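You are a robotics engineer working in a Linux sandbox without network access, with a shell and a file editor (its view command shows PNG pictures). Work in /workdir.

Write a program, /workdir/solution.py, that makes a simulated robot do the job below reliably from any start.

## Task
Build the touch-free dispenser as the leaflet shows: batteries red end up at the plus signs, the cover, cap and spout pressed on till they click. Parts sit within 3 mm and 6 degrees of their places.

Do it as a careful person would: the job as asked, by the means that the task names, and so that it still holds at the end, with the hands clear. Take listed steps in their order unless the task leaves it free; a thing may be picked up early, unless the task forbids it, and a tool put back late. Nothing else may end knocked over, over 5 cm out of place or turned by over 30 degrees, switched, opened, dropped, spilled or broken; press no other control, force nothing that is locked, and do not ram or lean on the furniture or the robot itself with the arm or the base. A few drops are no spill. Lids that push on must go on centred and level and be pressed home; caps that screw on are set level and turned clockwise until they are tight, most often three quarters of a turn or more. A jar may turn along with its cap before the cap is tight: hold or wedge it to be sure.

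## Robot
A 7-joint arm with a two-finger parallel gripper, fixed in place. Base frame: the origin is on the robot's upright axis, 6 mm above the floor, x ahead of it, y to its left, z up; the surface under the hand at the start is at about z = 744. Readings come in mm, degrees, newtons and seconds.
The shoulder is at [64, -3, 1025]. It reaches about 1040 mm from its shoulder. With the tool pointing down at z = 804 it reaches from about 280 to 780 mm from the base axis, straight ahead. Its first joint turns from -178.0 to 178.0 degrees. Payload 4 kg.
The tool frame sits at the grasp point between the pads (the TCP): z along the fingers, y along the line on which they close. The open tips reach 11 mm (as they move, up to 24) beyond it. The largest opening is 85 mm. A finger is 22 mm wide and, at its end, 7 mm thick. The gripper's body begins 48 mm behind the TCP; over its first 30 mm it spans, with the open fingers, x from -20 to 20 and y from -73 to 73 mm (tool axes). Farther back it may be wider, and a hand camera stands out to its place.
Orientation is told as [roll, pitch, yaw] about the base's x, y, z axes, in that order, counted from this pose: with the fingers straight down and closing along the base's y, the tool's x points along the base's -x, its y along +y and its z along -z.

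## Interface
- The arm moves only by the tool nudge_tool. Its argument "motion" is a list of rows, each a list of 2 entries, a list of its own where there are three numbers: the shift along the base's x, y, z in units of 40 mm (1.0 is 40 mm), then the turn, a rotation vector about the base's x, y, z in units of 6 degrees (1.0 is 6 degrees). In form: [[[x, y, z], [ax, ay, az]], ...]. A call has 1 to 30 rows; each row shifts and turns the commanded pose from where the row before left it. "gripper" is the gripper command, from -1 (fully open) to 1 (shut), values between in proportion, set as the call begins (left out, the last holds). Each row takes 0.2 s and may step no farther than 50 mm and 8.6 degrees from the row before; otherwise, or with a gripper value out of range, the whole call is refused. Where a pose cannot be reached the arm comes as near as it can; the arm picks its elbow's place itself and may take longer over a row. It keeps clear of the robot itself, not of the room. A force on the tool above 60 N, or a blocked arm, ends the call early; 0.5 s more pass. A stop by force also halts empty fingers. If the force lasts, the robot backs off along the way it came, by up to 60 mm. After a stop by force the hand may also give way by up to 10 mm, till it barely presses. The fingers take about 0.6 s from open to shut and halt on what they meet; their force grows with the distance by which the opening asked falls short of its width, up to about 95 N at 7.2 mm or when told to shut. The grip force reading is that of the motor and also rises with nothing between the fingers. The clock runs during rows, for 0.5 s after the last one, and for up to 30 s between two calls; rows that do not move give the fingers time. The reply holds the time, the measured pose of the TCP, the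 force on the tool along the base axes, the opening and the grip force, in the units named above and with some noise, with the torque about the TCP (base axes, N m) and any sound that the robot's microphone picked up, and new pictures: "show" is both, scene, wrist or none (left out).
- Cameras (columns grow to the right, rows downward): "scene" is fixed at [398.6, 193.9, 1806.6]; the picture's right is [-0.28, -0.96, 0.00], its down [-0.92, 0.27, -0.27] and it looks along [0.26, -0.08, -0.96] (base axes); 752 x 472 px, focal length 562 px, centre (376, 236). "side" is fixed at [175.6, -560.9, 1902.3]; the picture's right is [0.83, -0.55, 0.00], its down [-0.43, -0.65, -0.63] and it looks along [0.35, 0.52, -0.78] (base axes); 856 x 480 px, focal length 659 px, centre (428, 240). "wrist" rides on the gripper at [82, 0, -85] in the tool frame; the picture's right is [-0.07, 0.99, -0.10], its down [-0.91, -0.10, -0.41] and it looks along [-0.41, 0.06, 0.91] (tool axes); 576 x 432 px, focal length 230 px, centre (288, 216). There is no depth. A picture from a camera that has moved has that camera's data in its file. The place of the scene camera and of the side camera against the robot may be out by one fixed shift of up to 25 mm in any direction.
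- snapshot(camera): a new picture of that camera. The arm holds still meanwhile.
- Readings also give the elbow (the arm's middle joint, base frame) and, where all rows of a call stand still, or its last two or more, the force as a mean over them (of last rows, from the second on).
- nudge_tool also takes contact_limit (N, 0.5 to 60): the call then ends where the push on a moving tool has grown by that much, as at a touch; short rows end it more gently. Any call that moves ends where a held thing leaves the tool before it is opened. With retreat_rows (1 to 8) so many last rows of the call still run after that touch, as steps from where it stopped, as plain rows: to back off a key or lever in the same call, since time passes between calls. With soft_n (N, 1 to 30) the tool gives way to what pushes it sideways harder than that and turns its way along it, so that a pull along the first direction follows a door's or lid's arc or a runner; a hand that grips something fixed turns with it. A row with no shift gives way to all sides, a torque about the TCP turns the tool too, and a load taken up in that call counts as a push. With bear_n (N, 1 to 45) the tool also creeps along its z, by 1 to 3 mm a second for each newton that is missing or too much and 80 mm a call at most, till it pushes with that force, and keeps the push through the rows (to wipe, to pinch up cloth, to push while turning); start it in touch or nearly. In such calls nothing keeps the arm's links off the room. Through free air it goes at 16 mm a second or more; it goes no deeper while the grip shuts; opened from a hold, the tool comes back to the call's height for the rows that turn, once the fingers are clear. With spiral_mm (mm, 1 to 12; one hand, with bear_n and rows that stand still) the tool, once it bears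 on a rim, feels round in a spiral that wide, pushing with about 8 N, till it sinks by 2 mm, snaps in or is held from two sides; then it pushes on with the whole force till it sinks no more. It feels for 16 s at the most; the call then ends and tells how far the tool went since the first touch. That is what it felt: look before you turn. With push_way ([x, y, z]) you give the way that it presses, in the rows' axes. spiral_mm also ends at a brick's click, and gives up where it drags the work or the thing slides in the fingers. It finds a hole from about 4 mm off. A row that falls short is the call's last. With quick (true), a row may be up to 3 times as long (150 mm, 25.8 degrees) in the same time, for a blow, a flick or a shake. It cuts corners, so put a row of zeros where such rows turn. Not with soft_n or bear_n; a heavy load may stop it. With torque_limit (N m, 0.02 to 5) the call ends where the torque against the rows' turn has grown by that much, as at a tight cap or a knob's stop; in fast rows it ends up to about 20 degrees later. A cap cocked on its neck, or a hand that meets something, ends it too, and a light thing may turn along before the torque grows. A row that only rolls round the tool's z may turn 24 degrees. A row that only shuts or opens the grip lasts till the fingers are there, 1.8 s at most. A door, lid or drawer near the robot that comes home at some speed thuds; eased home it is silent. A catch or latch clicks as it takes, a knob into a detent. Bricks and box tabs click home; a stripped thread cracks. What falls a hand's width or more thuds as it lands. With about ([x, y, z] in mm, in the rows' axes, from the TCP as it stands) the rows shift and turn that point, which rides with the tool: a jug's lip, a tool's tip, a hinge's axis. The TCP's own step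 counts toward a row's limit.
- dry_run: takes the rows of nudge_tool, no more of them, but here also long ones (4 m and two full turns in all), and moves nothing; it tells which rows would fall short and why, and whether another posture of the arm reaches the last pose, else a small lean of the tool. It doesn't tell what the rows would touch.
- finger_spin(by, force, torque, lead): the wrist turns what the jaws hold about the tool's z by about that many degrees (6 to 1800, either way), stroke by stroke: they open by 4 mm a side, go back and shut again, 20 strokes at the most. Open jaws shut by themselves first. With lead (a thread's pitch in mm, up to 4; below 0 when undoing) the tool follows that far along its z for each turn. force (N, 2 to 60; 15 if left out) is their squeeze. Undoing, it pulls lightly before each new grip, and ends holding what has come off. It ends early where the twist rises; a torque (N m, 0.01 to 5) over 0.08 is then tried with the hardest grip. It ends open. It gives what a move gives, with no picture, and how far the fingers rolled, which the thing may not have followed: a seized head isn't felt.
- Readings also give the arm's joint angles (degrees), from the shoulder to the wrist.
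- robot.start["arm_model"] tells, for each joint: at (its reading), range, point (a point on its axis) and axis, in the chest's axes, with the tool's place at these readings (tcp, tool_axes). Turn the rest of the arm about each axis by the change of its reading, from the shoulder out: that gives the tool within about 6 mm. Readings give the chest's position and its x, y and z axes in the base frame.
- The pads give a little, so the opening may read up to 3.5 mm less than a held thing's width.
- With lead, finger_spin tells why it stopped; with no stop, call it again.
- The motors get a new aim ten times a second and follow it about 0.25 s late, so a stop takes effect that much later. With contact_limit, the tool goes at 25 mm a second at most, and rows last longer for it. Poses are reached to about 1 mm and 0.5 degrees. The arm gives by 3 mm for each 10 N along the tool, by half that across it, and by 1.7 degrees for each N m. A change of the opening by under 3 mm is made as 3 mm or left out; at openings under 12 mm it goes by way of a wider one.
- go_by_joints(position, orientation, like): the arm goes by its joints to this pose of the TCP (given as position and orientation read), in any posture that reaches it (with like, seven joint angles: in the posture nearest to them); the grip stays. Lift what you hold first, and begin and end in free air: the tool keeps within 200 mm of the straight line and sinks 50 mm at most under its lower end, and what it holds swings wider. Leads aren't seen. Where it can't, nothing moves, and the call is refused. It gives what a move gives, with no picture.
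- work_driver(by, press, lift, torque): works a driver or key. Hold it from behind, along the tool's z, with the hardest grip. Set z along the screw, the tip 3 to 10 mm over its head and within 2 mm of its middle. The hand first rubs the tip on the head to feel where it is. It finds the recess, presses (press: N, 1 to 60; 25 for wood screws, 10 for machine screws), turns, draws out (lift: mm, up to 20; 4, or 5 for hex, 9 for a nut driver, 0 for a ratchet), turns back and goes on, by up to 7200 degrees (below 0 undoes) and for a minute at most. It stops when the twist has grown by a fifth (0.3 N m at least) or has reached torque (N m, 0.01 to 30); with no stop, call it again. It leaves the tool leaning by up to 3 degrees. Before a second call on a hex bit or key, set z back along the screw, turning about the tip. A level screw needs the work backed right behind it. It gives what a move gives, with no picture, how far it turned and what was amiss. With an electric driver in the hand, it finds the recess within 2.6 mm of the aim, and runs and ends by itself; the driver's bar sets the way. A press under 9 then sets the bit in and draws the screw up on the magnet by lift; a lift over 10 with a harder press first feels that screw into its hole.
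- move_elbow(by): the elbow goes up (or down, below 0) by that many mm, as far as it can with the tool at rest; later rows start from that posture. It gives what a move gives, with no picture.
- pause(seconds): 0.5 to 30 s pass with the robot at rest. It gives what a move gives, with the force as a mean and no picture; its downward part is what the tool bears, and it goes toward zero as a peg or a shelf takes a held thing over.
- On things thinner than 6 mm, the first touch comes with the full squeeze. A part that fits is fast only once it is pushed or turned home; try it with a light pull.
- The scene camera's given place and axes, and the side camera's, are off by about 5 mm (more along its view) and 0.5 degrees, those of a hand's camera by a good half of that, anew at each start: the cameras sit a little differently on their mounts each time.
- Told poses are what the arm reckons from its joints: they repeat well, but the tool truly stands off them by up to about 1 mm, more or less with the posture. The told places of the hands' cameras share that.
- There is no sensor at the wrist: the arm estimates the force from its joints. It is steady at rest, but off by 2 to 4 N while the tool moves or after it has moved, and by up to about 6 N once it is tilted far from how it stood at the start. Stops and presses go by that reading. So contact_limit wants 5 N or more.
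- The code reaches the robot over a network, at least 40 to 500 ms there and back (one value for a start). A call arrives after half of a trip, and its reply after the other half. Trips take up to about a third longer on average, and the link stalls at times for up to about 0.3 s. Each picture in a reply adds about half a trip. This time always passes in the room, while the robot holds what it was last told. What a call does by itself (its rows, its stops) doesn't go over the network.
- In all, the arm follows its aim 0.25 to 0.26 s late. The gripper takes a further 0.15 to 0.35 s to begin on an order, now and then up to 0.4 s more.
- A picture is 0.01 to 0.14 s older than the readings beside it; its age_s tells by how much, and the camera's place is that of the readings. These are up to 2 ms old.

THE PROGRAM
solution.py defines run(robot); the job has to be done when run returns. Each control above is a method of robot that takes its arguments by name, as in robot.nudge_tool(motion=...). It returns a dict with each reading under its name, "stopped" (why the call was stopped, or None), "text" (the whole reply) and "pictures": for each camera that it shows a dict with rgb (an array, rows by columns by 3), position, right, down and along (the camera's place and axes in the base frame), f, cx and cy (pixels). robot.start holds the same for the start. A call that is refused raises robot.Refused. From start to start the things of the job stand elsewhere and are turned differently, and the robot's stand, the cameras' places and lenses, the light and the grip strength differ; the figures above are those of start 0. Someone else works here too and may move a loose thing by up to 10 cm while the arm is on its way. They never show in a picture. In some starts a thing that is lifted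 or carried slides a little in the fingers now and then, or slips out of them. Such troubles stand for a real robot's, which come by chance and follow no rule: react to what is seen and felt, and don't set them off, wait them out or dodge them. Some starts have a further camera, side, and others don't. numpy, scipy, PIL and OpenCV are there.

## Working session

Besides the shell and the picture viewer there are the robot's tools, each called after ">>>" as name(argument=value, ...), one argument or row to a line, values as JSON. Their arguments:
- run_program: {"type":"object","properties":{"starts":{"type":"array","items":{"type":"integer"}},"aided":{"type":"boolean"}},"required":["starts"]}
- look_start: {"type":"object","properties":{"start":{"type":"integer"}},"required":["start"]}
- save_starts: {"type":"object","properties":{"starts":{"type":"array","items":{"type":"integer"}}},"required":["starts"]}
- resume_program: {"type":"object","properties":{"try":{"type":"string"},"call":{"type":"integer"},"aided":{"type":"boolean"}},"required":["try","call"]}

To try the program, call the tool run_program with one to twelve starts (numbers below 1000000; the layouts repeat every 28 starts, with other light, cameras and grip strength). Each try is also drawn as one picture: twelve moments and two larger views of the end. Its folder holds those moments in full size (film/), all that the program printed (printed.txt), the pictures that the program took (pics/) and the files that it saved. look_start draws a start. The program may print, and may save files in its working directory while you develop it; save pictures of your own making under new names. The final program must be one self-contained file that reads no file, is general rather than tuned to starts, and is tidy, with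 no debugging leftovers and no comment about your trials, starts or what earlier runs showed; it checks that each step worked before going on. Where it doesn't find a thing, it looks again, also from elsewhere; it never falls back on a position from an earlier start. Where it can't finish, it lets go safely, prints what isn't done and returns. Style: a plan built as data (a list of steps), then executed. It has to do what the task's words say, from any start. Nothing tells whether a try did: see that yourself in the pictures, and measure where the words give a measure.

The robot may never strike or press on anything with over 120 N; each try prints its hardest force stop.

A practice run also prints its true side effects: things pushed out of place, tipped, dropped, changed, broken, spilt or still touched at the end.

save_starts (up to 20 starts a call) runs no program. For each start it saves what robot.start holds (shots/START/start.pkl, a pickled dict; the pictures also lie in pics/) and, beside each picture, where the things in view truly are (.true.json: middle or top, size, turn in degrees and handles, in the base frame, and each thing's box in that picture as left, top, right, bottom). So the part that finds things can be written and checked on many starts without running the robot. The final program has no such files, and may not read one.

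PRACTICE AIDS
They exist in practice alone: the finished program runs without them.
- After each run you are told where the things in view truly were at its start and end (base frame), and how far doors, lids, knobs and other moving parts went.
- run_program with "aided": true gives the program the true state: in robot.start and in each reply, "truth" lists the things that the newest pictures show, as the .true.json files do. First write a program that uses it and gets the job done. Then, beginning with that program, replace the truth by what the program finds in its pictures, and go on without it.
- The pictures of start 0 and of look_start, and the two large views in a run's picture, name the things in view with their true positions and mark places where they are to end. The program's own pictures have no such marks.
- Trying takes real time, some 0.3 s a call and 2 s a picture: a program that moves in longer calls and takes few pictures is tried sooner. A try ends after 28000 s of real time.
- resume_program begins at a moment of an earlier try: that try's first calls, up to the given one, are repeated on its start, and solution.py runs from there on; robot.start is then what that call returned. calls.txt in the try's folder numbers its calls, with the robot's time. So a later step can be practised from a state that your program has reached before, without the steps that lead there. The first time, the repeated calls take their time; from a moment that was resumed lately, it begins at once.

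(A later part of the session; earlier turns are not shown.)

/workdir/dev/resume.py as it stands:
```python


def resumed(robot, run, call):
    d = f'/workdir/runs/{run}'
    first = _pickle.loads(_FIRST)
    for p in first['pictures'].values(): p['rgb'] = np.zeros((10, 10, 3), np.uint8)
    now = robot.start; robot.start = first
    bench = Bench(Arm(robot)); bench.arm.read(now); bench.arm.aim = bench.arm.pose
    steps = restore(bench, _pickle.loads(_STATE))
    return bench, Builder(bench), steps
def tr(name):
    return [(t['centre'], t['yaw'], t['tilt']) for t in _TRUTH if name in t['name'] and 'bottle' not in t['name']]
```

```bash
cd /workdir && cat src/30_edges.py src/35_find.py
```

```text
# ------------------------------------------------------- fitting shapes to edges

Body = namedtuple("Body", "shape pose scale")
Trace = namedtuple("Trace", "points features weights pixels normals")


def middle_of(body):
    return moved(body.pose, body.shape.middle * body.scale)


def corners_of(body):
    return moved(body.pose, body.shape.corners * body.scale)


def resting(shape, scale, point, attitude):
    """A body that rests in an attitude with its middle over a point of a level surface."""
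    body = Body(shape, placed(attitude, (0, 0, 0)), scale)
    return body._replace(pose=placed(attitude, point - np.r_[middle_of(body)[:2], corners_of(body)[:, 2].min()]))


class View:
    """A picture with its camera's pose and the bodies that ride along in front of that camera."""

    def __init__(self, picture, mount=np.eye(4), riders=()):
        self.rgb = np.asarray(picture["rgb"])
        self.smooth = cv2.GaussianBlur(self.rgb.astype(np.float32), (0, 0), 0.6)
        self.focal = picture["f"]
        self.centre = np.array([picture["cx"], picture["cy"]]) - 0.5
        self.told = shift(*picture["position"])
        self.told[:3, :3] = np.c_[picture["right"], picture["down"], picture["along"]]
        self.mount, self.riders = mount, list(riders)

    @property
    def pose(self):
        return self.told @ self.mount

    @property
    def eye(self):
        return self.pose[:3, 3]

    def image_of(self, local):
        return self.centre + self.focal * local[..., :2] / np.maximum(local[..., 2:], 1.0)

    def pixels(self, points):
        return self.image_of(moved(inverse(self.pose), points))

    def on_level(self, pixels, z):
        """Where the pixels' rays meet a level plane."""
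        flat = (np.asarray(pixels, float) - self.centre) / self.focal
        rays = np.insert(flat, 2, 1.0, -1) @ self.pose[:3, :3].T
        return self.eye + rays * (z - self.eye[2]) / np.minimum(rays[..., 2:], -1e-3)

    def frames(self, pixels, border=4):
        size = np.array(self.rgb.shape[1::-1])
        return ((pixels > border) & (pixels < size - 1 - border)).all(-1)

    def shows(self, points, others=(), margin=-0.3):
        """Which points are in the picture and hidden neither by the riders nor by other bodies."""
        shown = self.frames(self.pixels(points))
        for bodies, growth in ((self.riders, margin + 0.8), (others, margin)):
            for shape, pose, scale in bodies:
                local = moved(inverse(pose), np.vstack([points[shown], self.eye])) / scale
                shown[shown] = ~shape.hides(local[:-1], local[-1], growth)
        return shown

    def colours(self, pixels):
        if pixels.size == 0:
            return np.zeros(pixels.shape[:-1] + (3,), np.float32)
        grid = pixels.astype(np.float32).reshape(len(pixels), -1, 2)
        colours = cv2.remap(self.smooth, grid, None, cv2.INTER_CUBIC, borderMode=cv2.BORDER_REPLICATE)
        return colours.reshape(pixels.shape[:-1] + (3,))

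    def trace(self, body, others=()):
        """The edge samples of a body that should show in this picture."""
        edges = body.shape.edges_seen_from(moved(inverse(body.pose), self.eye) / body.scale)
        edges = edges[self.shows(moved(body.pose, edges[:, :3] * body.scale), others)]
        pixels, onward = (self.pixels(moved(body.pose, (edges[:, :3] + step * edges[:, 3:6]) * body.scale))
                          for step in (0.0, 0.1))
        weights = np.minimum(edges[:, 12] * norm(onward - pixels) / 0.4, 1.0)
        return Trace(edges[:, :3], edges[:, 13].astype(int), weights, pixels, unit(onward - pixels)[:, ::-1] * (1, -1))

    def edge_offsets(self, trace, reach):
        """For each sample, how many pixels along its normal an edge lies, and how clear it is."""
        steps = np.arange(-reach - 1.0, reach + 1.01, 0.25)
        line = trace.pixels[:, None] + steps[:, None] * trace.normals[:, None]
        beside = trace.normals[:, None, ::-1] * (1, -1)
        profile = sum(self.colours(line + side * beside) for side in (-1.2, 0.0, 1.2)) / 3
        rise = norm(profile[:, 6:] - profile[:, :-6])
        before, here, after, steps = rise[:, :-2], rise[:, 1:-1], rise[:, 2:], steps[4:-4]
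        merit = np.where((here >= before) & (here > after), here / (here + 25) * np.exp(-(steps / reach) ** 2 / 2), 0)
        best = np.arange(len(merit)), merit.argmax(1)
        fine = (before - after)[best] / np.minimum((before + after - 2 * here)[best], -1e-6) / 8
        clear = np.clip((here[best] - 2.5) / 7, 0, 1) * (merit[best] > 0)
        return steps[best[1]] + np.clip(fine, -0.2, 0.2), clear


def support(body, views, others=(), within=0.9):
    """The share of a body's edges that show where they should; small features count nearly as much as large."""
    found, expected = np.zeros((2, int(body.shape.edges[-1, 13]) + 1))
    for view in views:
        trace = view.trace(body, others)
        offsets, clear = view.edge_offsets(trace, within + 0.6)
        np.add.at(found, trace.features, trace.weights * clear * (np.abs(offsets) < within))
        np.add.at(expected, trace.features, trace.weights)
    return (found / (expected + 15)).sum() / max((expected / (expected + 15)).sum(), 0.8)


def fit_edges(bodies_at, spread, views, others, reaches, guides=None):
    """The parameters, about 0 within their spread, that lay the bodies' edges on the pictures'.

    bodies_at(parameters) gives one body for each view. The edges are first sought at the guides, if any.
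    """
    spread = np.asarray(spread, float)
    values = np.zeros(len(spread))
    cameras = [inverse(view.pose) for view in views]
    for reach in reaches:
        traces = [view.trace(body, others) for view, body in zip(views, guides or bodies_at(values * spread))]
        guides = None
        found = [view.edge_offsets(trace, reach) for view, trace in zip(views, traces)]
        offsets = np.concatenate([offset for offset, _ in found])
        trust = np.concatenate([trace.weights * clear for trace, (_, clear) in zip(traces, found)])

        def misses(trial):
            return np.concatenate([
                ((view.image_of(moved(camera @ body.pose, trace.points * body.scale)) - trace.pixels)
                 * trace.normals).sum(1)
                for view, camera, trace, body in zip(views, cameras, traces, bodies_at(trial * spread))]) - offsets

        miss = misses(values)
        slopes = np.stack([(misses(values + 0.01 * step) - miss) / 0.01 for step in np.eye(len(values))], 1)
        change = np.zeros(len(values))
        for width in np.geomspace(reach, max(reach / 5, 0.4), 6):
            weights = trust / (1 + ((miss + slopes @ change) / width) ** 2)
            change = -np.linalg.solve((slopes.T * weights) @ slopes + np.eye(len(values)),
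                                      slopes.T @ (weights * miss) + values)
        values += change
    return values * spread


def nudged(pose, change, pivot=None):
    """A pose after a turn about a pivot (its own origin if none) and a shift."""
    return shift(*change[:3]) @ about(pose[:3, 3] if pivot is None else pivot, turn(*change[3:6])) @ pose


def adjusted(body, change, frame=None):
    """A body shifted and turned in a frame (level, at its middle, if none) and grown by a seventh number."""
    frame = shift(*middle_of(body)) if frame is None else frame
    pose = frame @ nudged(np.eye(4), change) @ inverse(frame) @ body.pose
    return Body(body.shape, pose, body.scale * (1 + sum(change[6:7])))


def fit_pose(body, views, spread, others=(), reaches=(5, 3, 2, 1.5), frame=None):
    """A body laid on the pictures' edges; the spread is that of its shift, turn and growth."""
    change = fit_edges(lambda trial: [adjusted(body, trial, frame)] * len(views), spread, views, others, reaches)
    return adjusted(body, change, frame)


def fit_mount(guides, views):
    """A body and the wrist camera's seat on the hand, fitted together; the guides are the body in each view."""
    body = guides[0]

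    def bodies_at(trial):
        fitted, back = adjusted(body, trial[6:]), inverse(nudged(np.eye(4), trial))
        return [fitted._replace(pose=view.pose @ back @ inverse(view.pose) @ fitted.pose) for view in views]

    spread = (3, 3, 3, 0.4, 0.4, 0.4, 8, 8, 12, 0.05, 0.05, 2, 0.05)
    change = fit_edges(bodies_at, spread, views, (), (3, 4, 3, 2, 1.5, 1.5), guides)
    return adjusted(body, change[6:]), views[0].mount @ nudged(np.eye(4), change)


# ------------------------------------------------------------ finding things

Sighting = namedtuple("Sighting", "merit body")
HUES = {"red": (4, 16, 0.38), "orange": (24, 14, 0.52), "green": (135, 50, 0.15), "blue": (218, 22, 0.32)}


def likeness(rgb, paint):
    """How well each colour, from 0 to 1, passes for a paint."""
    hue, saturation, value = cv2.cvtColor(np.clip(rgb, 1, 255).reshape(-1, 1, 3), cv2.COLOR_RGB2HSV)[:, 0].T
    if paint == "dark":
        match = ramp(value, 150, 90) * ramp(saturation * value, 60, 35)
    elif paint == "pale":
        match = ramp(saturation, 0.45, 0.3)
    else:
        middle, span, vivid = HUES[paint]
        match = ramp(np.abs(wrap(hue - middle)), span * 1.5, span) * ramp(saturation, vivid * 0.65, vivid)
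    return match.reshape(rgb.shape[:-1])


def paint_match(body, views, others=()):
    """How well the pictures show a body's colours where they should be."""
    matches = []
    for solid in (solid for solid in body.shape.solids if solid.paint):
        seen = []
        for view in views:
            eye = moved(inverse(body.pose), view.eye) / body.scale
            skin = solid.skin[solid.skin_normals @ unit(eye - solid.centre) > 0.25]
            for other in (other for other in body.shape.solids if other is not solid):
                skin = skin[~other.hides(skin, eye, 0.8)]
            points = moved(body.pose, skin * body.scale)
            seen += list(view.colours(view.pixels(points[view.shows(points, others, margin=0.8)])))
        matches.append((likeness(np.array(seen), solid.paint).sum() + 3) / (len(seen) + 3) if len(seen) > 3 else None)
    return min((match for match in matches if match is not None), default=0.2 if matches else 1.0)


def merit(body, views, others=()):
    return support(body, views, others) * ramp(paint_match(body, views, others), -0.2, 0.7)


def level_grid(centre, cell, count):
    line = (np.arange(count) - count // 2) * cell
    return centre + np.dstack(list(np.meshgrid(line, line)) + [np.zeros((count, count))])


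def bare_surface(view, points, mostly_bare):
    """Which points of a grid show neither an edge nor another colour than most of the given ones."""
    shown = view.shows(points.reshape(-1, 3), margin=3).reshape(points.shape[:2])
    image = cv2.GaussianBlur(np.log(view.colours(view.pixels(points)).clip(0) + 25), (0, 0), 1.5)
    slope = np.hypot(*(norm(cv2.Sobel(image, cv2.CV_32F, dx, 1 - dx, scale=0.125)) for dx in (1, 0)))
    unlike = image - np.median(image[shown & mostly_bare], 0)
    return shown & (slope < 0.12) & (unlike.std(-1) < 0.085) & (np.abs(unlike.mean(-1)) < 0.55)


def plan_view(views, centre, cell, count, paint):
    """The pictures laid on a level plane: maps of their edges' direction and of a paint."""
    points = level_grid(centre, cell, count)
    total, seen = np.zeros((count, count, 3), np.float32), np.zeros((count, count, 1), np.float32)
    for view in views:
        sparse = points[::6, ::6]
        shown = view.shows(sparse.reshape(-1, 3)).reshape(sparse.shape[:2])
        shown = cv2.resize(shown.astype(np.float32), (count, count))[..., None]
        image = cv2.GaussianBlur(view.colours(view.pixels(points)), (0, 0), 0.7)
        gx, gy = (cv2.Sobel(image, cv2.CV_32F, dx, 1 - dx, scale=0.125) for dx in (1, 0))
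        energy = (gx * gx + gy * gy).sum(-1) + 16.0
        colour = likeness(image, paint) if paint else 0 * energy
        total += shown * np.dstack([(gx * gx - gy * gy).sum(-1) / energy, 2 * (gx * gy).sum(-1) / energy, colour])
        seen += shown
    return total / (seen + 0.3)


def top_edges(body):
    """The edge samples that a body shows from above at its most telling height, and its paint there."""
    edges = body.shape.edges_seen_from(moved(inverse(body.pose), middle_of(body) + (0, 0, 400)) / body.scale)
    points, directions = moved(body.pose, edges[:, :3] * body.scale), edges[:, 3:6] @ body.pose[:3, :3].T
    level = np.abs(points[:, None, 2] - points[:, 2]) < 2.5
    keep = level[(level @ edges[:, 12]).argmax()]
    paints = [body.shape.solids[int(number)].paint for number in edges[keep, 13] if number < len(body.shape.solids)]
    return points[keep], directions[keep], edges[keep, 12], max(paints, key=paints.count, default=None)


def likely_places(body, views, radius, sweep, cell, number):
    """The best matches of a body's top when slid by up to radius and turned through sweep degrees."""
    points, directions, lengths, paint = top_edges(body)
    pivot = (points.min(0) + points.max(0)) / 2
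    extent = int(norm(points - pivot).max() / cell) + 2
    room = int(radius / cell)
    maps = plan_view(views, pivot, cell, 2 * (room + extent) + 1, paint)
    turns = int(np.radians(sweep) * extent / 2.5) + 1
    peaks = []
    for yaw in ((np.arange(turns) + 0.5) / turns - 0.5) * sweep:
        cells = np.rint(moved(turn(z=yaw), points - pivot)[:, :2] / cell).astype(np.int32) + extent
        angles = 2 * np.radians(heading(directions) + yaw + 90)
        stencil = np.zeros((2 * extent + 1, 2 * extent + 1, 3), np.float32)
        cv2.fillConvexPoly(stencil, cv2.convexHull(cells), (0, 0, 1))
        stencil *= 0.5 / stencil.sum()
        np.add.at(stencil, (cells[:, 1], cells[:, 0]),
                  np.c_[np.cos(angles), np.sin(angles), 0 * angles] * lengths[:, None] / lengths.sum())
        scores = cv2.matchTemplate(maps, stencil, cv2.TM_CCORR)
        for _ in range(number):
            _, score, _, spot = cv2.minMaxLoc(scores)
            peaks.append((score, (np.array(spot) - room) * cell, yaw))
            cv2.circle(scores, spot, 5, -1, -1)
    best = []
    for score, slide, yaw in sorted(peaks, key=lambda peak: -peak[0]):
        if len(best) < number and all(norm(slide - other) > 6 * cell or abs(wrap(yaw - angle)) > 30
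                                      for other, angle in best):
            best.append((slide, yaw))
    return [body._replace(pose=shift(*slide) @ about(pivot, turn(z=yaw)) @ body.pose) for slide, yaw in best]


def find(guesses, views, radius, sweep, spread, others=(), cell=1.0, number=5):
    """Sightings of a thing round the guessed bodies, the best first."""
    sightings = []
    for guess in guesses:
        for body in likely_places(guess, views, radius, sweep, cell, number):
            body = fit_pose(body, views, spread, others, (4, 2.5, 1.5))
            sightings.append(Sighting(merit(body, views, others), body))
    return sorted(sightings, key=lambda sighting: -sighting.merit)


def explain(guess, views, others, frame, spread, mishaps):
    """The sighting that explains the pictures best: a body as guessed, within the spread, or after a mishap.

    A mishap is a shift and a turn in the frame, paired with the doubt that the evidence for it must outweigh.
    """
    body = fit_pose(guess, views, spread, others, (2.5, 1.5), frame)
    best = Sighting(merit(body, views, others), body)
    for change, doubt in mishaps:
        if best.merit < 0.95 - doubt:
            body = fit_pose(adjusted(guess, change, frame), views, np.where(change, 2.5, spread), others,
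                            (4, 2.5, 1.5), frame)
            best = max(best, Sighting(merit(body, views, others) - doubt, body), key=lambda sighting: sighting.merit)
    return best


def find_held(guess, tool, gap, view):
    """A part between the pads, where it may have slid, swung or rolled."""
    skin = moved(inverse(tool) @ guess.pose, np.vstack([solid.skin for solid in guess.shape.solids]) * guess.scale)
    contact = skin[np.argsort(Solid(22, gap, 0, -15, tip_reach(gap)).distance(skin).clip(0) - abs(skin[:, 1]))[:12]]
    down = unit(np.cross(tool[:3, 1], np.cross((0, 0, -1), tool[:3, 1])))
    pads = shift(*moved(tool, contact.mean(0) * (1, 0, 1)))
    pads[:3, :3] = np.c_[np.cross(tool[:3, 1], down), tool[:3, 1], down]
    mishaps = [((0, 0, slide, 0, swing, 0), 0.45 if swing else 0.1)
               for swing in (0, -6, 6, -14, 14) for slide in np.arange(-7.5, 22, 3)]
    mishaps += [((aside, 0, 0, 0, 0, 0), 0.12) for aside in (-3, 3)]
    mishaps += [((0, 0, 0, 0, 0, roll), 0.08) for roll in (-4, 4, -9, 9)]
    return explain(guess, [view], (), pads, (0.2, 0.3, 0.5, 0.3, 0.3, 0.5), mishaps)


def find_seated(seat, stroke, views, others, doubt):
    """A part in its seat, where it may stand proud, aside, turned or askew."""
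    mouth = upright(*seat.pose[:2, 3], corners_of(seat)[:, 2].min() + stroke, heading(seat.pose[:, 0]))
    changes = [(0, 0, proud, *lean, 0) for lean in itertools.product((0, -5, 5), repeat=2)
               for proud in np.arange(0, stroke, 4) if proud > stroke - 15 or not any(lean)]
    if seat.shape is COVER:
        changes += [(*aside, 0, 0, 0, 0) for aside in itertools.product((0, -3, 3), (0, -2, 2))]
    mishaps = [(change, doubt + 0.05 * any(change[3:5])) for change in changes if any(change)]
    if seat.shape is SPOUT:
        mishaps += [((0, 0, 0, sag, 0, yaw), doubt - 0.08) for sag in (SAG, 0)
                    for yaw in sorted(range(-22, 23, 4), key=abs)]
    return explain(seat, views, others, mouth, (0.5, 0.5, 0.7, 1, 1, 1), sorted(mishaps, key=lambda mishap: mishap[1]))
```

```bash
cd /workdir && cat src/40_arm.py src/45_grips.py; cat dev/hooks.py
```

```text
# ------------------------------------------------------------------- the arm

def hand_pose(point, yaw):
    """The hand at a point with its fingers straight down."""
    return upright(*point, yaw) @ DOWN


def lean_of(tool):
    """The rotation vector that tips an upright hand into this pose's direction."""
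    axis = np.cross((0, 0, -1), tool[:3, 2])
    return unit(axis) * angle_between((0, 0, -1), tool[:3, 2])


class Arm:
    """Moves the hand, keeping track of the commanded pose and the latest readings."""

    STILL, TOUCH = [[0, 0, 0], [0, 0, 0]], 7.0

    def __init__(self, robot):
        self.robot, self.mount, self.clicks = robot, np.eye(4), 0
        model = robot.start["arm_model"]
        joints = np.array(model["point"])
        self.shoulder = np.array(robot.start["chest position"]) + np.r_[joints[0, :2], joints[1, 2]]
        self.hand_length = norm(joints[5] - model["tcp"])
        self.upper_arm, self.forearm = norm(joints[3] - joints[1]), norm(joints[5] - joints[3])
        self.read(robot.start)
        self.aim, self.opening = self.pose, FULLY_OPEN
        self.camera = moved(inverse(self.pose), robot.start["pictures"]["wrist"]["position"])
        scene = View(robot.start["pictures"]["scene"])
        self.facing = self.outward(scene.on_level(scene.centre, ROUGH_FLOOR))

    def read(self, reply):
        self.reply, self.gap, self.squeeze = reply, reply["finger_gap"], reply["gripper_force"]
        self.force = np.array(reply.get("mean force", reply["wrist_force"]))
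        self.pose = shift(*reply["position"])
        self.pose[:3, :3] = Rotation.from_euler("xyz", reply["orientation"], degrees=True).as_matrix() @ DOWN[:3, :3]
        self.clicks += any(word in str(reply.get("heard")) for word in ("snap", "click"))

    def outward(self, point):
        return unit((point - self.shoulder) * (1, 1, 0))

    def easy_yaw(self, point):
        """The hand's yaw with the wrist in the middle of its range."""
        return heading(self.outward(point)) + 180

    def twist(self, tools):
        """How far the hand is turned from its easy yaw. Like the next three, it also takes a stack of poses."""
        side, along = tools[..., :3, 0], tools[..., :3, 2]
        levelled = side + side[..., 2:] / (1.0001 - along[..., 2:]) * (along + (0, 0, -1))
        return wrap(heading(levelled) - heading(self.outward(tools[..., :3, 3])))

    def wrist(self, tools):
        return tools[..., :3, 3] - self.hand_length * tools[..., :3, 2] - self.shoulder

    def spare_reach(self, tools):
        return self.upper_arm + self.forearm - norm(self.wrist(tools))

    def wrist_angles(self, tools):
        """The forearm's roll, the wrist's bend and the hand's roll, with the elbow up."""
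        wrist, along = self.wrist(tools), tools[..., :3, 2]
        span, out = norm(wrist), unit(wrist * (1, 1, 0))
        slope = np.arcsin(wrist[..., 2] / span) - np.arccos(
            np.clip((self.forearm ** 2 + span ** 2 - self.upper_arm ** 2) / (2 * self.forearm * span), -1, 1))
        forearm = out * np.cos(slope)[..., None] + np.sin(slope)[..., None] * (0, 0, 1)
        hinge, twist = unit(np.cross(along, forearm)), self.twist(tools)
        roll = np.degrees(np.arctan2(-dot(hinge, tools[..., :3, 0]), dot(hinge, tools[..., :3, 1])))
        return angle_between(hinge, np.cross(out, (0, 0, 1))), angle_between(forearm, along), twist + wrap(roll - twist)

    def strain(self, tools):
        """A cost for each pose that grows as the arm nears its limits, and is infinite beyond them."""
        swivel, bend, roll = self.wrist_angles(tools)
        spare, winding = self.spare_reach(tools), np.maximum(np.abs(roll), np.abs(self.twist(tools)))
        lean = angle_between(tools[..., :3, 2], (0, 0, -1))
        cost = (lean / 25) ** 2 + lean / 60 + 3 * ramp(spare, 40, 0) ** 2 + ramp(winding, 100, 175) ** 2
        cost = cost + ramp(bend, 45, 20) + ramp(bend, 100, 112)
        return np.where((spare > 5) & (bend > 20) & (bend < 112) & (swivel < 100) & (winding < 172) & (lean < 73),
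                        cost, np.inf)

    def within_reach(self, tool, pivot=None, spare=15.0):
        """The pose, leant about the pivot just enough for the arm to reach it."""
        pivot = tool[:3, 3] if pivot is None else pivot
        lean = about(pivot, turn(*np.cross(self.outward(pivot), (0, 0, 0.25))))
        for _ in range(240):
            if self.spare_reach(tool) >= spare and self.wrist_angles(tool)[1] < 113:
                break
            tool = lean @ tool
        return tool

    def unwind(self, height):
        """Takes up the plain posture, elbow up and wrist untwisted, over the middle of the bench."""
        point = np.r_[(self.shoulder + 500 * self.facing)[:2], height]
        self.read(self.robot.go_by_joints(position=point.tolist(), orientation=[0, 0, float(wrap(self.easy_yaw(point)))],
                                          like=[float(heading(self.facing)), 25, 0, 70, 0, 85, 0]))
        self.aim = self.pose

    def follow(self, poses, still=0, **options):
        """Goes through the poses, one a row; tells whether it got to the last."""
        rows = [[((end - start)[:3, 3] / 40).tolist(), (rotation_between(start, end) / 6).tolist()]
                for start, end in zip([self.aim] + poses, poses)] + [self.STILL] * still
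        show = options.pop("show", "none")
        for first in range(0, len(rows), 30):
            self.read(self.robot.nudge_tool(motion=rows[first:first + 30], **options,
                                            show=show if first + 30 >= len(rows) else "none"))
            if self.reply["stopped"] or "out of reach" in self.reply["text"] or "bear_n" in options:
                self.aim = self.pose
                return False
        self.aim = poses[-1] if poses else self.aim
        return True

    def line(self, goal, pace=10.0, **options):
        """Goes straight to a pose, at pace mm a row."""
        travel, rotation = (goal - self.aim)[:3, 3], rotation_between(self.aim, goal)
        count = int(max(norm(travel) / pace, norm(rotation) / 4)) + 1
        return self.follow([nudged(self.aim, np.r_[travel, rotation] * row / count)
                            for row in range(1, count + 1)], **options)

    def travel(self, goal, height, **options):
        """Rises to a height, swings over without winding the wrist past its ends, and sinks to the goal."""
        def coordinates(tool, z, twist):
            offset = tool[:3, 3] - self.shoulder
            return np.r_[norm(offset[:2]), heading(offset), z, twist, lean_of(tool)[:2]]

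        def pose_at(radius, bearing, z, twist, lean_x, lean_y):
            point = np.r_[self.shoulder[:2] + radius * turn(z=bearing)[:2, 0], z]
            spare = min(15.0, *(self.spare_reach(end) + norm(point - end[:3, 3]) / 10 for end in (self.aim, goal)))
            return self.within_reach(nudged(hand_pose(point, bearing + 180 + twist), (0, 0, 0, lean_x, lean_y, 0)),
                                     spare=spare - 0.01)

        joint = self.reply["joint angles"][6]
        twists = joint + wrap(self.twist(self.aim) - joint), self.twist(goal)
        corners = np.array([coordinates(self.aim, self.aim[2, 3], twists[0]),
                            coordinates(self.aim, max(height, self.aim[2, 3]), twists[0]),
                            coordinates(goal, max(height, goal[2, 3]), twists[1]),
                            coordinates(goal, goal[2, 3], twists[1])])
        poses = []
        for start, end in zip(corners, corners[1:]):
            rows = norm((end - start) / (36, 3, 34, 9, 4, 4))
            count = int(rows + 1.5 * np.sqrt(rows) + 0.9)
            poses += [pose_at(*start + (end - start) * (1 - np.cos(np.pi * row / count)) / 2)
                      for row in range(1, count + 1)]
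        return self.follow(self.eased(poses[:-1] + [goal]), **options)

    def eased(self, poses):
        """The same way, with rows put in wherever one would be too long."""
        way = [self.aim]
        for pose in poses:
            start, step = way[-1], np.r_[(pose - way[-1])[:3, 3], rotation_between(way[-1], pose)]
            count = int(max(norm(step[:3]) / 45, norm(step[3:]) / 8.4)) + 1
            way += [nudged(start, step * row / count) for row in range(1, count + 1)]
        return way[1:]

    def trim(self, point, error):
        """Shifts a point of the hand by a hair. The wrist does it, as its steps are finer than the shoulder's."""
        wrist = self.wrist(self.aim) + self.shoulder
        rotation = np.degrees(np.cross(point - wrist, error)) / norm(point - wrist) ** 2
        self.line(about(wrist, turn(*rotation)) @ self.aim, still=1)

    def sink(self, height, pace=3.0):
        """Goes straight down till the TCP is at a height or the hand touches something."""
        self.line(shift(z=height - self.pose[2, 3]) @ self.aim, pace, contact_limit=self.TOUCH)

    def bear_down(self, force, done, track):
        """Pushes down harder and harder, up to a force or till done(), and eases off again.

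        The arm bends sideways under the push, so the hand is steered back onto the upright through the track.
        """
        start = self.aim
        while not done() and self.force[2] < force and start[2, 3] - self.aim[2, 3] < 100:
            give = 0.2 * unit(self.force[:2]) * np.clip(norm(self.force[:2]) - 2, 0, 5)
            drift = np.clip((self.pose - track)[:2, 3], -2, 2)
            change = np.r_[give - 0.6 * drift, -3.0, 0.4 * rotation_between(self.pose, track)]
            if not self.line(nudged(self.aim, change), pace=2):
                break
            note('  push', self.pose[:3, 3], self.force, self.clicks)  #dev
        self.line(self.pose, pace=5)

    def set_gap(self, gap):
        gap = float(np.clip(gap, 0, FULLY_OPEN))
        if gap != self.opening:
            self.opening = gap
            self.follow([], still=1, gripper=1 - 2 * gap / FULLY_OPEN)

    def picture(self):
        """A wrist picture, taken once the hand has come to rest."""
        self.follow([], still=1, show="wrist")
        return View(self.reply["pictures"]["wrist"], self.mount, [Body(gripper_shape(round(self.gap)), self.pose, 1.0)])

    def look(self):
        """A picture in free air; later moves are reckoned from where the hand then truly stands."""
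        view = self.picture()
        self.aim = self.pose
        return view

    def fixed_views(self):
        for camera in ("scene", "side"):
            if camera in self.robot.start["pictures"]:
                yield View(self.robot.snapshot(camera=camera)["pictures"][camera])


# ----------------------------------------------------------- choosing a grip

# Arrays with one entry for each grip: the tool's pose in the part's frame, the width between the pads,
# the cost, and the hand's poses at the places where that grip has been tried so far.
Grips = namedtuple("Grips", "poses widths costs stops")
PICK_PLAY, RELEASE_PLAY, LIFT, HOVER = 10.0, 7.0, 26.0, 16.0


@functools.cache
def grips_of(kind, scale):
    """The ways to hold a kind of part: tool poses in its frame, and a cost for how slight each hold is."""
    grips = []
    for solid, yaw in kind.holds:
        frame = upright(*solid.centre * scale, yaw)
        across, width, height = solid.half[[1, 0, 2] if yaw == 90 else [0, 1, 2]] * scale
        if 2 * width > FULLY_OPEN - 4.5:
            continue
        flat = across - solid.radius * scale
        face = np.array([(x, 0, z) for x in np.linspace(-flat, flat, int(flat) | 1)
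                         for z in np.linspace(-height, height, int(height * 1.5) + 2)])
        surface = moved(inverse(frame), kind.shape.edges[:, :3] * scale)
        surface = np.unique(np.c_[surface[:, 0].round(), np.abs(surface[:, 1]) > width + 0.5, surface[:, 2].round()], axis=0)
        deepest = np.where(surface[:, 1] > 0, 0.9, -40)
        anchors = np.array([(8 * x, 0, z) for x in range(-int(flat / 11), int(flat / 11) + 1)
                            for z in np.linspace(3 - height, height - 3, int(height / 7) + 2)])
        pad_points = np.array([(x, 0, tip_reach(2 * width) - depth) for x in (0, -5, 5) for depth in (3, 4, 5, 7, 11)])
        for flip, tilt in itertools.product((0, 180), range(-180, 180, 6)):
            attitude = turn(y=tilt) @ turn(z=flip) @ DOWN
            origins = (anchors @ attitude[:3, :3])[:, None] - pad_points
            origins = origins.reshape(-1, 1, 3)
            touch, whole = (points @ attitude[:3, :3] - origins - (0, 0, tip_reach(2 * width)) for points in (face, surface))
            on_pad = (np.abs(touch[..., 0]) < 11) & (touch[..., 2] < 0.01) & (touch[..., 2] > -36)
            centres = (touch * on_pad[..., None]).sum(1) / on_pad.sum(1)[:, None]
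            spreads = np.sqrt((norm(touch - centres[:, None]) ** 2 * on_pad).sum(1) / on_pad.sum(1))
            depths = np.where(on_pad, -touch[..., 2], 0).max(1)
            off_axis = norm(moved(frame @ attitude, centres + origins[:, 0] + (0, 0, tip_reach(2 * width)))[:, :2])
            costs = (4 / spreads) ** 2 + (9 / depths) ** 2 + (centres[:, 0] / 10) ** 2 + off_axis / 12
            costs += 3 * ramp(2 * width, 65, 80)
            free = ~((np.abs(whole[..., 0]) < np.where(whole[..., 2] < -40, 30, 12)) & (whole[..., 2] < deepest)).any(1)
            grips += [(frame @ attitude @ shift(*origin[0]), 2 * width, cost, np.zeros((0, 4, 4)))
                      for origin, cost in zip(origins[free], costs[free]) if cost < 9]
    return Grips(*map(np.array, zip(*grips)))


@functools.cache
def hand_points(width, play):
    """Points on the hand as it opens round a width, with the extra berth that each one wants."""
    gap = round(min(width + play, FULLY_OPEN))
    gripper, tip = gripper_shape(gap), tip_reach(gap)
    points = np.vstack([gripper.edges[:, :3], WRIST.edges[:, :3]])
    berths = 4 * ramp(tip - points[:, 2], 30, 120)
    cells = np.c_[np.rint(points / (3.5 + 3 * berths.round())[:, None]), berths.round()]
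    kept = np.flatnonzero(np.minimum(gripper.distance(points), WRIST.distance(points)) > -0.5)
    kept = kept[np.argsort(-norm(points[kept] + (0, 0, 150)))]
    kept = kept[np.unique(cells[kept], axis=0, return_index=True)[1]]
    kept = kept[np.argsort(-points[kept, 2], kind="stable")]
    return points[kept] + (0, 0, tip_reach(width - 3) - tip), berths[kept]


class Room:
    """The free space above the other bodies round a body, for a hand that comes from above."""

    CELL, HALF, AMPLE = 0.5, 200.0, 5.0

    def __init__(self, body, floor, others):
        self.corner, self.floor = middle_of(body)[:2] - self.HALF, floor
        blocks = [moved(other.pose, solid.corners * other.scale) for other in others for solid in other.shape.solids]
        self.known = cv2.convexHull(np.vstack(blocks + [corners_of(body)])[:, :2].astype(np.float32))[:, 0]
        free = np.ones((int(2 * self.HALF / self.CELL),) * 2, np.uint8)
        tops, layers = [np.inf], [np.full_like(free, 255)]
        for block in sorted(blocks, key=lambda block: -block[:, 2].max()):
            cells = np.rint(((block[:, :2] - self.corner) / self.CELL - 0.5) * 8).astype(np.int32)
            cv2.fillConvexPoly(free, cv2.convexHull(cells), 0, shift=3)
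            tops.append(block[:, 2].max())
            layers.append(cv2.convertScaleAbs(cv2.distanceTransform(free, cv2.DIST_L2, 3).clip(0, 50), alpha=5))
        self.tops, self.layers = np.array(tops[::-1]), np.array(layers[::-1])

    def clearance(self, points, berths=0.0):
        """How far each point stays, sideways, from whatever stands as high as it."""
        cells = np.clip((points[..., :2] - self.corner) / self.CELL, 0, self.layers.shape[1] - 1).astype(int)
        heights = points[..., 2] - berths - 0.8
        gaps = self.layers[np.searchsorted(self.tops, heights), cells[..., 1], cells[..., 0]] * (self.CELL / 5)
        return np.where(heights > self.floor, gaps - berths, 0.0)

    def trespass(self, points):
        """How far the low points stray from the known bodies, to where other things may stand."""
        sides = unit(np.roll(self.known, -1, 0) - self.known)[:, ::-1] * (1, -1)
        beyond = (points[..., :2] @ sides.T - dot(sides, self.known)).max(-1) - 40
        return np.clip(np.minimum(beyond, self.floor + 140 - points[..., 2]), 0, None)

    def crowding(self, tools, width, play):
        """A cost for each hand pose that grows as it nears something, and is infinite if it touches."""
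        points, berths = hand_points(width, play)
        costs, alive = np.full(len(tools), np.inf), np.arange(len(tools))
        for some in (slice(0, 40, 8), slice(0, None, 11), slice(None)):
            spots = points[some] @ tools[alive, :3, :3].transpose(0, 2, 1) + tools[alive, None, :3, 3]
            gaps = self.clearance(spots, berths[some]).min(1)
            alive, spots, gaps = alive[gaps > 1.4], spots[gaps > 1.4], gaps[gaps > 1.4]
        sunk = self.clearance(spots[:, :60:3] - (0, 0, 1.5)).min(1)
        costs[alive] = (2 * ramp(gaps, self.AMPLE, 1) ** 2 + 0.7 * (sunk < 1)
                        + (self.trespass(spots[:, ::11]).max(1) / 25) ** 2)
        return costs


def fitting(arm, grips, turns, slants, body, room, lift, play):
    """Those grips that the hand can take on a resting body, each in the best of the turns that look alike.

    Pads that meet the body at one of the slants tip it square as they shut.
    """
    least, best = np.full(len(grips.costs), np.inf), grips.poses.copy()
    for slant, number in itertools.product(slants, range(turns)):
        tools = body.pose @ turn(z=360 * number / turns) @ grips.poses @ about((0, 0, 16), turn(x=slant))
        costs = np.full(len(tools), np.inf)
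        some = tools[:, 2, 2] < -0.25
        costs[some] = np.maximum(arm.strain(tools[some]), arm.strain(shift(z=lift) @ tools[some])) + abs(slant)
        costs[costs >= least] = np.inf
        for width in np.unique(grips.widths):
            some = np.isfinite(costs) & (grips.widths == width)
            costs[some] += np.concatenate([room.crowding(batch, width, play)
                                           for batch in np.array_split(tools[some], some.sum() // 500 + 1)])
        better = costs < least
        least[better], best[better] = costs[better], tools[better]
    grips = grips._replace(costs=grips.costs + least, stops=np.concatenate([grips.stops, best[:, None]], 1))
    return Grips(*(field[np.isfinite(least)] for field in grips))


import pickle as _pickle, time as _time, traceback as _tb
_LOG, _KEPT, _NOTES, _TRUTH = [], [], [], []
def _fmt(x):
    if isinstance(x, (float, np.floating)): return f'{x:.2f}'
    if isinstance(x, (np.ndarray, list, tuple)): return '[' + ' '.join(_fmt(v) for v in x) + ']'
    return str(x)
def note(*a): _NOTES.append(f'{len(_LOG) - 1}:' + ' '.join(map(_fmt, a)))
def keep(view, body):
    _KEPT.append((len(_LOG) - 1, [n for n, k in KINDS.items() if k.shape is body.shape], body.pose, body.scale, view.mount))
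def truth_error(kind, body):
    if body is None: return ''
    T = [t for t in _TRUTH if {'pump cartridge': 'pump'}.get(t['name'], t['name'].split()[-1]) == kind.name and 'bottle' not in t['name']]
    if not T: return ''
    t = min(T, key=lambda t: norm(t['centre'] - middle_of(body)))
    return 'T' + str((t['centre'] - middle_of(body)).round(1).tolist()).replace(' ', '') + (f" y{wrap(t['yaw'] - heading(body.pose[:, 0]), 360 / kind.turns):.0f}" if kind.turns < ROUND else '') + f" t{t['tilt']}"
def true_floor(): return [t['foot_top_z'][0] for t in _TRUTH if t['name'] == 'dispenser base']
_STATES, _BENCH = {}, []
_bench_init = Bench.__init__
def _new_bench(self, arm): _bench_init(self, arm); _BENCH[:] = [self]
Bench.__init__ = _new_bench
def _state(b):
    return dict(floor=b.floor, base=b.base[1:], tray=b.tray[1:], peg=b.peg, grip=b.grip, width=b.width, mount=b.arm.mount, opening=b.arm.opening,
                held=b.parts.index(b.held) if b.held else None, parts=[(p.kind.name, p.body[1:], p.lost, p.step and p.step.name) for p in b.parts])
def restore(b, s):
    steps = {step.name: step for step in plan_for([True, False, True, False])}
    b.floor, b.base, b.tray, b.peg, b.grip, b.width = s['floor'], Body(BASE, *s['base']), Body(TRAY, *s['tray']), s['peg'], s['grip'], s['width']
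    b.arm.mount, b.arm.opening, b.parts = s['mount'], s['opening'], []
    for name, body, lost, step in s['parts']:
        p = Part(KINDS[name], Body(KINDS[name].shape, *body)); p.lost, p.step = lost, steps.get(step); b.parts.append(p)
    b.held = None if s['held'] is None else b.parts[s['held']]
    return steps
class _Spy:
    def __init__(self, robot): self._r = robot; self.start = robot.start; self.Refused = robot.Refused; _LOG.append(self._slim(robot.start))
    def _slim(self, r):
        r = dict(r)
        r['pictures'] = {c: {**p, 'rgb': cv2.imencode('.png', np.asarray(p['rgb']))[1]} for c, p in (r.get('pictures') or {}).items()}
        return r
    def __getattr__(self, name):
        f = getattr(self._r, name)
        def call(**k):
            r = f(**k); _LOG.append({**self._slim(r), 'call': (name, k)})
            if _BENCH and _BENCH[0].parts: _STATES[len(_LOG) - 1] = _state(_BENCH[0])
            if r.get('truth'): _TRUTH[:] = r['truth']
            extra = [l for l in r['text'].split('\n') if l.split(':')[0] not in r and l.strip() and 'png' not in l]
            for key in r:
                if 'sound' in key or 'heard' in key: extra.append(f'{key}={r[key]}')
            if extra: note('   >>', ' | '.join(extra)[:200])
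            return r
        return call
_run = run
def run(robot):
    try: _run(_Spy(robot))
    except Exception: note(_tb.format_exc()); print(_tb.format_exc()[-500:])
    finally:
        note('cpu', _time.process_time())
        open('notes.txt', 'w').write('\n'.join(_NOTES) + '\n'); _pickle.dump(_LOG, open('log.pkl', 'wb')); _pickle.dump(_KEPT, open('kept.pkl', 'wb')); _pickle.dump(_STATES, open('states.pkl', 'wb'))
```

```bash
cd /workdir && tail -62 runs/026_start12/notes.txt | cut -c1-220; grep -n -i thud runs/026_start12/calls.txt | head
```

```text
230: host 0.54 [0.13 0.05 -0.02]
231: align [-0.15 0.46] [0.17 -0.14 0.01]
232: align [0.45 -0.44] [0.17 -0.14 0.01]
233: align [-0.15 0.46] [0.17 -0.14 0.01]
234: align [-0.15 0.36] [0.17 -0.14 0.01]
236: in 0.43 of 13.87 False [-0.20 0.70 4.00] 0
237:  push [628.70 129.80 905.80] [-1.40 0.50 8.20] 0
238:  push [629.00 129.80 905.80] [-2.30 0.30 12.70] 0
239:  push [629.00 129.40 905.60] [-2.90 0.50 16.40] 0
240:  push [629.10 129.50 905.50] [-2.80 -0.20 20.40] 0
244: seated 0.91 [0.79 -0.09 1.16] [-0.74 -5.49 0.19] T[-3.1,1.0,-0.7] y-0 t6 False
250: seated 0.86 [0.88 0.05 0.84] [-1.06 -5.85 0.35] T[-3.1,1.0,-0.7] y-0 t6 False
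254: PRESS 0.61 [-6.75 1.40 0.44] [-1.06 -5.85 0.00]
255: seated 0.80 [0.74 -0.27 -0.21] [0.02 -0.35 0.88] T[-0.1,-0.0,1.3] y-0 t0 False
256:  push [629.40 129.60 943.70] [0.30 0.10 12.40] 0
257: seated 0.79 [0.57 -0.37 -0.27] [-0.32 0.05 0.79] T[0.9,-0.0,1.3] y-0 t0 False
258:  push [629.30 129.70 943.70] [0.60 0.40 16.60] 0
259: seated 0.79 [0.49 -0.32 -0.02] [0.08 0.23 -0.28] T[0.9,-0.0,1.3] y-0 t0 False
260:  push [629.20 130.30 943.70] [0.40 0.00 20.30] 0
261: seated 0.78 [0.57 0.03 -0.43] [0.10 -0.00 -0.60] T[0.9,1.0,1.3] y-0 t0 False
264: seated 0.79 [1.36 -0.10 -0.53] [-0.22 -6.32 2.14] T[-3.1,-0.0,-0.7] y2 t6 False
271: seated 0.79 [0.97 -0.17 0.94] [-0.77 -5.89 1.41] T[-3.1,-0.0,-0.7] y2 t6 False
271:TROUBLE the spout is not in its place
271:== spout spout 0.36 True lean 5.94 w 23.48 t 1097.80
274: look 0.91 [-0.23 -0.02 0.02] T[-0.1,0.5,1.7] y0 t6 
277: look 0.89 [0.02 -0.03 0.24] T[-0.2,0.5,1.4] y0 t6 
278: down [0.52 -0.14 -0.34] False
279: grip -0.18 21.70 [0.63 -0.09 0.99]
280: grip -0.18 38.40 [0.81 0.05 0.92]
281: lift [1.40 0.50 0.30]
281:TROUBLE the spout is not in the fingers
289:seek spout 0.45 T[-170.5,-277.6,-27.5] y22 t90
289:seek spout 0.45 T[-170.5,-277.6,-27.5] y22 t90
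296:seek spout 0.72 T[-0.9,-1.2,-1.6] y-35 t90
296:== spout spout 9.83 False lean 31.42 w 23.48 t 1164.70
299: look 0.74 [-0.54 -1.46 -0.02] T[-0.4,0.3,-1.6] y-35 t90 
302: look 0.79 [-0.22 0.32 -0.94] T[-0.2,-0.0,-0.6] y-31 t90 
303: down [0.80 0.56 -0.04] False
304: grip -0.58 21.50 [0.23 0.60 0.76]
305: grip -0.58 38.20 [0.20 0.56 0.74]
306: lift [0.40 0.70 -0.10]
307:   >> heard=thud
307:TROUBLE the spout is not in the fingers
315:seek spout 0.41 T[-198.7,-209.1,-1.6] y92 t179
315:seek spout 0.41 T[-198.7,-209.1,-1.6] y92 t179
322:seek spout 0.59 T[-213.3,37.2,-34.5] y67 t179
329:seek spout 0.60 T[-195.9,-87.5,26.8] y12 t179
335:seek spout 0.64 T[-203.5,-78.2,27.8] y174 t179
335:TROUBLE no spout is to be found
343:seek spout 0.49 T[-198.4,-209.0,-1.4] y92 t179
343:seek spout 0.49 T[-198.4,-209.0,-1.4] y92 t179
350:seek spout 0.71 T[-209.6,35.4,-36.6] y-104 t179
350:== spout spout 8.78 False lean 41.17 w 23.48 t 1429.80
352: look 0.33 [0.21 0.82 -0.01] T[-209.8,34.6,-36.5] y-100 t179 
352:TROUBLE the spout is not where it was
359:seek spout 0.46 T[-198.6,-208.5,-1.5] y92 t179
359:seek spout 0.46 T[-198.6,-208.5,-1.5] y92 t179
366:seek spout 0.57 T[-216.1,-103.8,-61.2] y92 t179
373:seek spout 0.61 T[-200.0,-81.3,26.4] y-158 t179
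379:seek spout 0.65 T[-203.2,-78.3,27.9] y-178 t179
379:TROUBLE no spout is to be found
379:cpu 476.26
```

View /workdir/runs/026_start12/film.png

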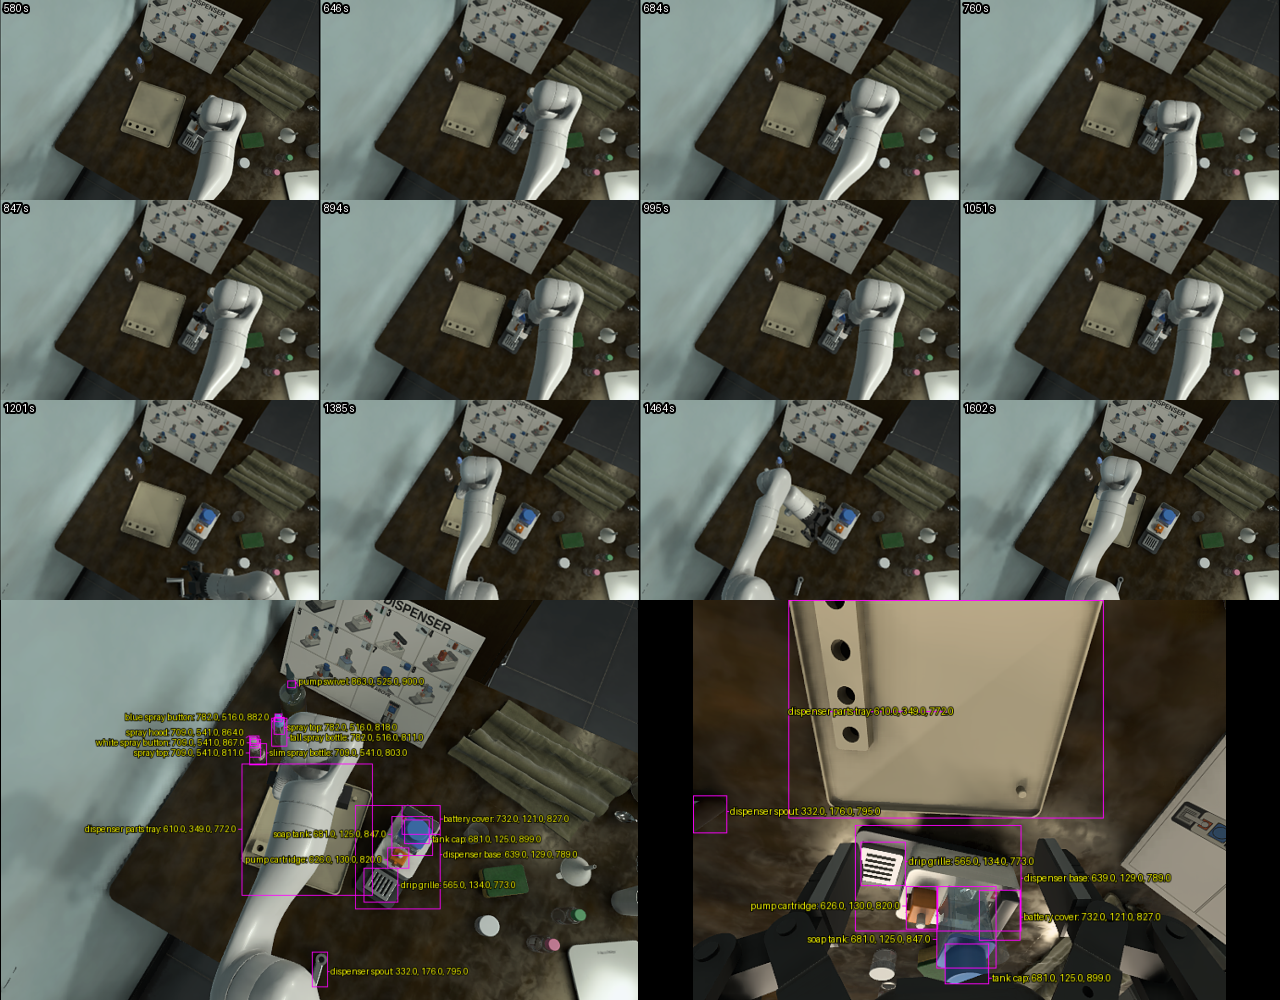

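```bash
cd /workdir && cat dev/lib3.py dev/kv.py dev/rs.py dev/ed.py; ls dev
```

```text
import lib
from lib2 import *
_h=open('/workdir/dev/hooks.py').read(); exec(_h[_h.index('def restore'):_h.index('class _Spy')])
lib.note=lambda *a:None; lib.keep=lambda *a:None; lib.truth_error=lambda *a:''; lib.true_floor=lambda:0
import re,functools
class Run:
    def __init__(s,n,st):
        s.dir=rundir(n,st); s.L=pickle.load(open(s.dir+'/log.pkl','rb')); s.S=pickle.load(open(s.dir+'/states.pkl','rb')); s.N=open(s.dir+'/notes.txt').read().split('\n'); s.start=s.reply(0)
    def reply(s,i):
        for p in s.L[i]['pictures'].values():
            if np.ndim(p['rgb'])<3: p['rgb']=cv2.imdecode(p['rgb'],1)
        return s.L[i]
    def bench(s,i):
        b=Bench(Arm(s)); s.steps=restore(b,s.S[i]); b.arm.read(s.L[i]); b.arm.aim=b.arm.pose; return b
    def view(s,i): return wview(s.reply(i),s.S[i]['mount'])
    def truth(s,i,kind,body):
        T=[t for t in s.L[i].get('truth',[]) if {'pump cartridge':'pump'}.get(t['name'],t['name'].split()[-1])==kind.name and 'bottle' not in t['name']]
        return min(T,key=lambda t:norm(t['centre']-middle_of(body)),default=None)
    def events(s,pat):
        kind=step=None
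        for l in s.N:
            if ':==' in l: step,kind=re.search(r'== (.*) (\w+) [\d.]+ (True|False)',l).groups()[:2]
            if re.search(pat,l): yield int(l.split(':')[0]),KINDS.get(kind),step,l
def starts(n): return sorted(int(d.split('start')[1]) for d in glob.glob(f'/workdir/runs/{n:03d}_start*'))
from lib2 import *
# usage: kv.py run start:call,call,wCALL,kind ...
n=int(sys.argv[1]); ims=[]; big=False
for a in sys.argv[2:]:
    s,sel=a.split(':'); sel=sel.split(','); L=loadlog(n,s); K=pickle.load(open(rundir(n,s)+'/kept.pkl','rb'))
    for i,name,pose,k,m in K:
        if str(i) in sel or name[0] in sel:
            im=draw(wview(L[i],m),[Body(KINDS[name[0]].shape,pose,k)],size=380,crop=8,gamma=.7); cv2.putText(im,f'{s}:{i}',(5,20),0,.6,(0,255,255),2); ims.append(im)
    for x in sel:
        if x[0]=='w':
            big=True; im=np.ascontiguousarray(list(L[int(x[1:])]['pictures'].values())[0]['rgb'][...,::-1]); im=(255*(im/255)**.75).astype(np.uint8); cv2.putText(im,f'{s}:{x}',(5,20),0,.6,(0,255,255),2); ims.append(im)
mont(ims,min(len(ims),3 if big else 4),'v/kv.png')
import sys,pickle,glob
run,call,test=sys.argv[1:4]
L=pickle.load(open(f'runs/{run}/log.pkl','rb')); S=pickle.load(open(f'runs/{run}/states.pkl','rb'))
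f=L[0]
for p in f['pictures'].values(): p['rgb']=None
s=''.join(open(x).read() for x in sorted(glob.glob('src/*.py'))+['dev/hooks.py','dev/resume.py'])
s+=f'\n_FIRST={pickle.dumps(f)!r}\n_STATE={pickle.dumps(S[min(int(call)+1,max(S))])!r}\n'+open(test).read()+f'\ndef _run(robot): test(robot,*resumed(robot,"{run}",{call}))\n'
open('solution.py','w').write(s)
import glob
def sub(p,a,b,c=1):
    p=glob.glob(f'/workdir/src/{p}*')[0] if '/' not in p else p
    s=open(p).read(); assert a in s,(p,a); open(p,'w').write(s.replace(a,b,c))
def between(p,a,b,new):
    p=glob.glob(f'/workdir/src/{p}*')[0] if '/' not in p else p
    s=open(p).read(); i=s.index(a); j=len(s) if b is None else s.index(b,i); open(p,'w').write(s[:i]+new+s[j:])
a1.py
a10.py
a11.py
a12.py
a13.py
a2.py
a3.py
a4.py
a5.py
a6.py
a7.py
a8.py
a9.py
b1.py
b2.py
b3.py
b5.py
base.py
c1.py
c10.py
c11.py
c12.py
c13.py
c2.py
c3.py
c4.py
c5.py
c6.py
c7.py
c8.py
c9.py
d1.py
d2.py
d3.py
d4.py
d5.py
d6.py
e1.py
ed.py
f1.py
f2.py
f3.py
f3b.py
f4.py
he.py
hooks.py
kv.py
lib.py
lib2.py
lib3.py
m1.py
m10.py
m2.py
m3.py
m4.py
m5.py
m6.py
m7.py
m8.py
m9.py
mkstates.py
mont.py
resume.py
rp.py
rs.py
se.py
sm.py
sol023.py
sp.py
st.py
survey.py
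sy.py
t1.py
t2.py
t_cap.py
t_cap2.py
t_cap3.py
t_cap4.py
util.py
```

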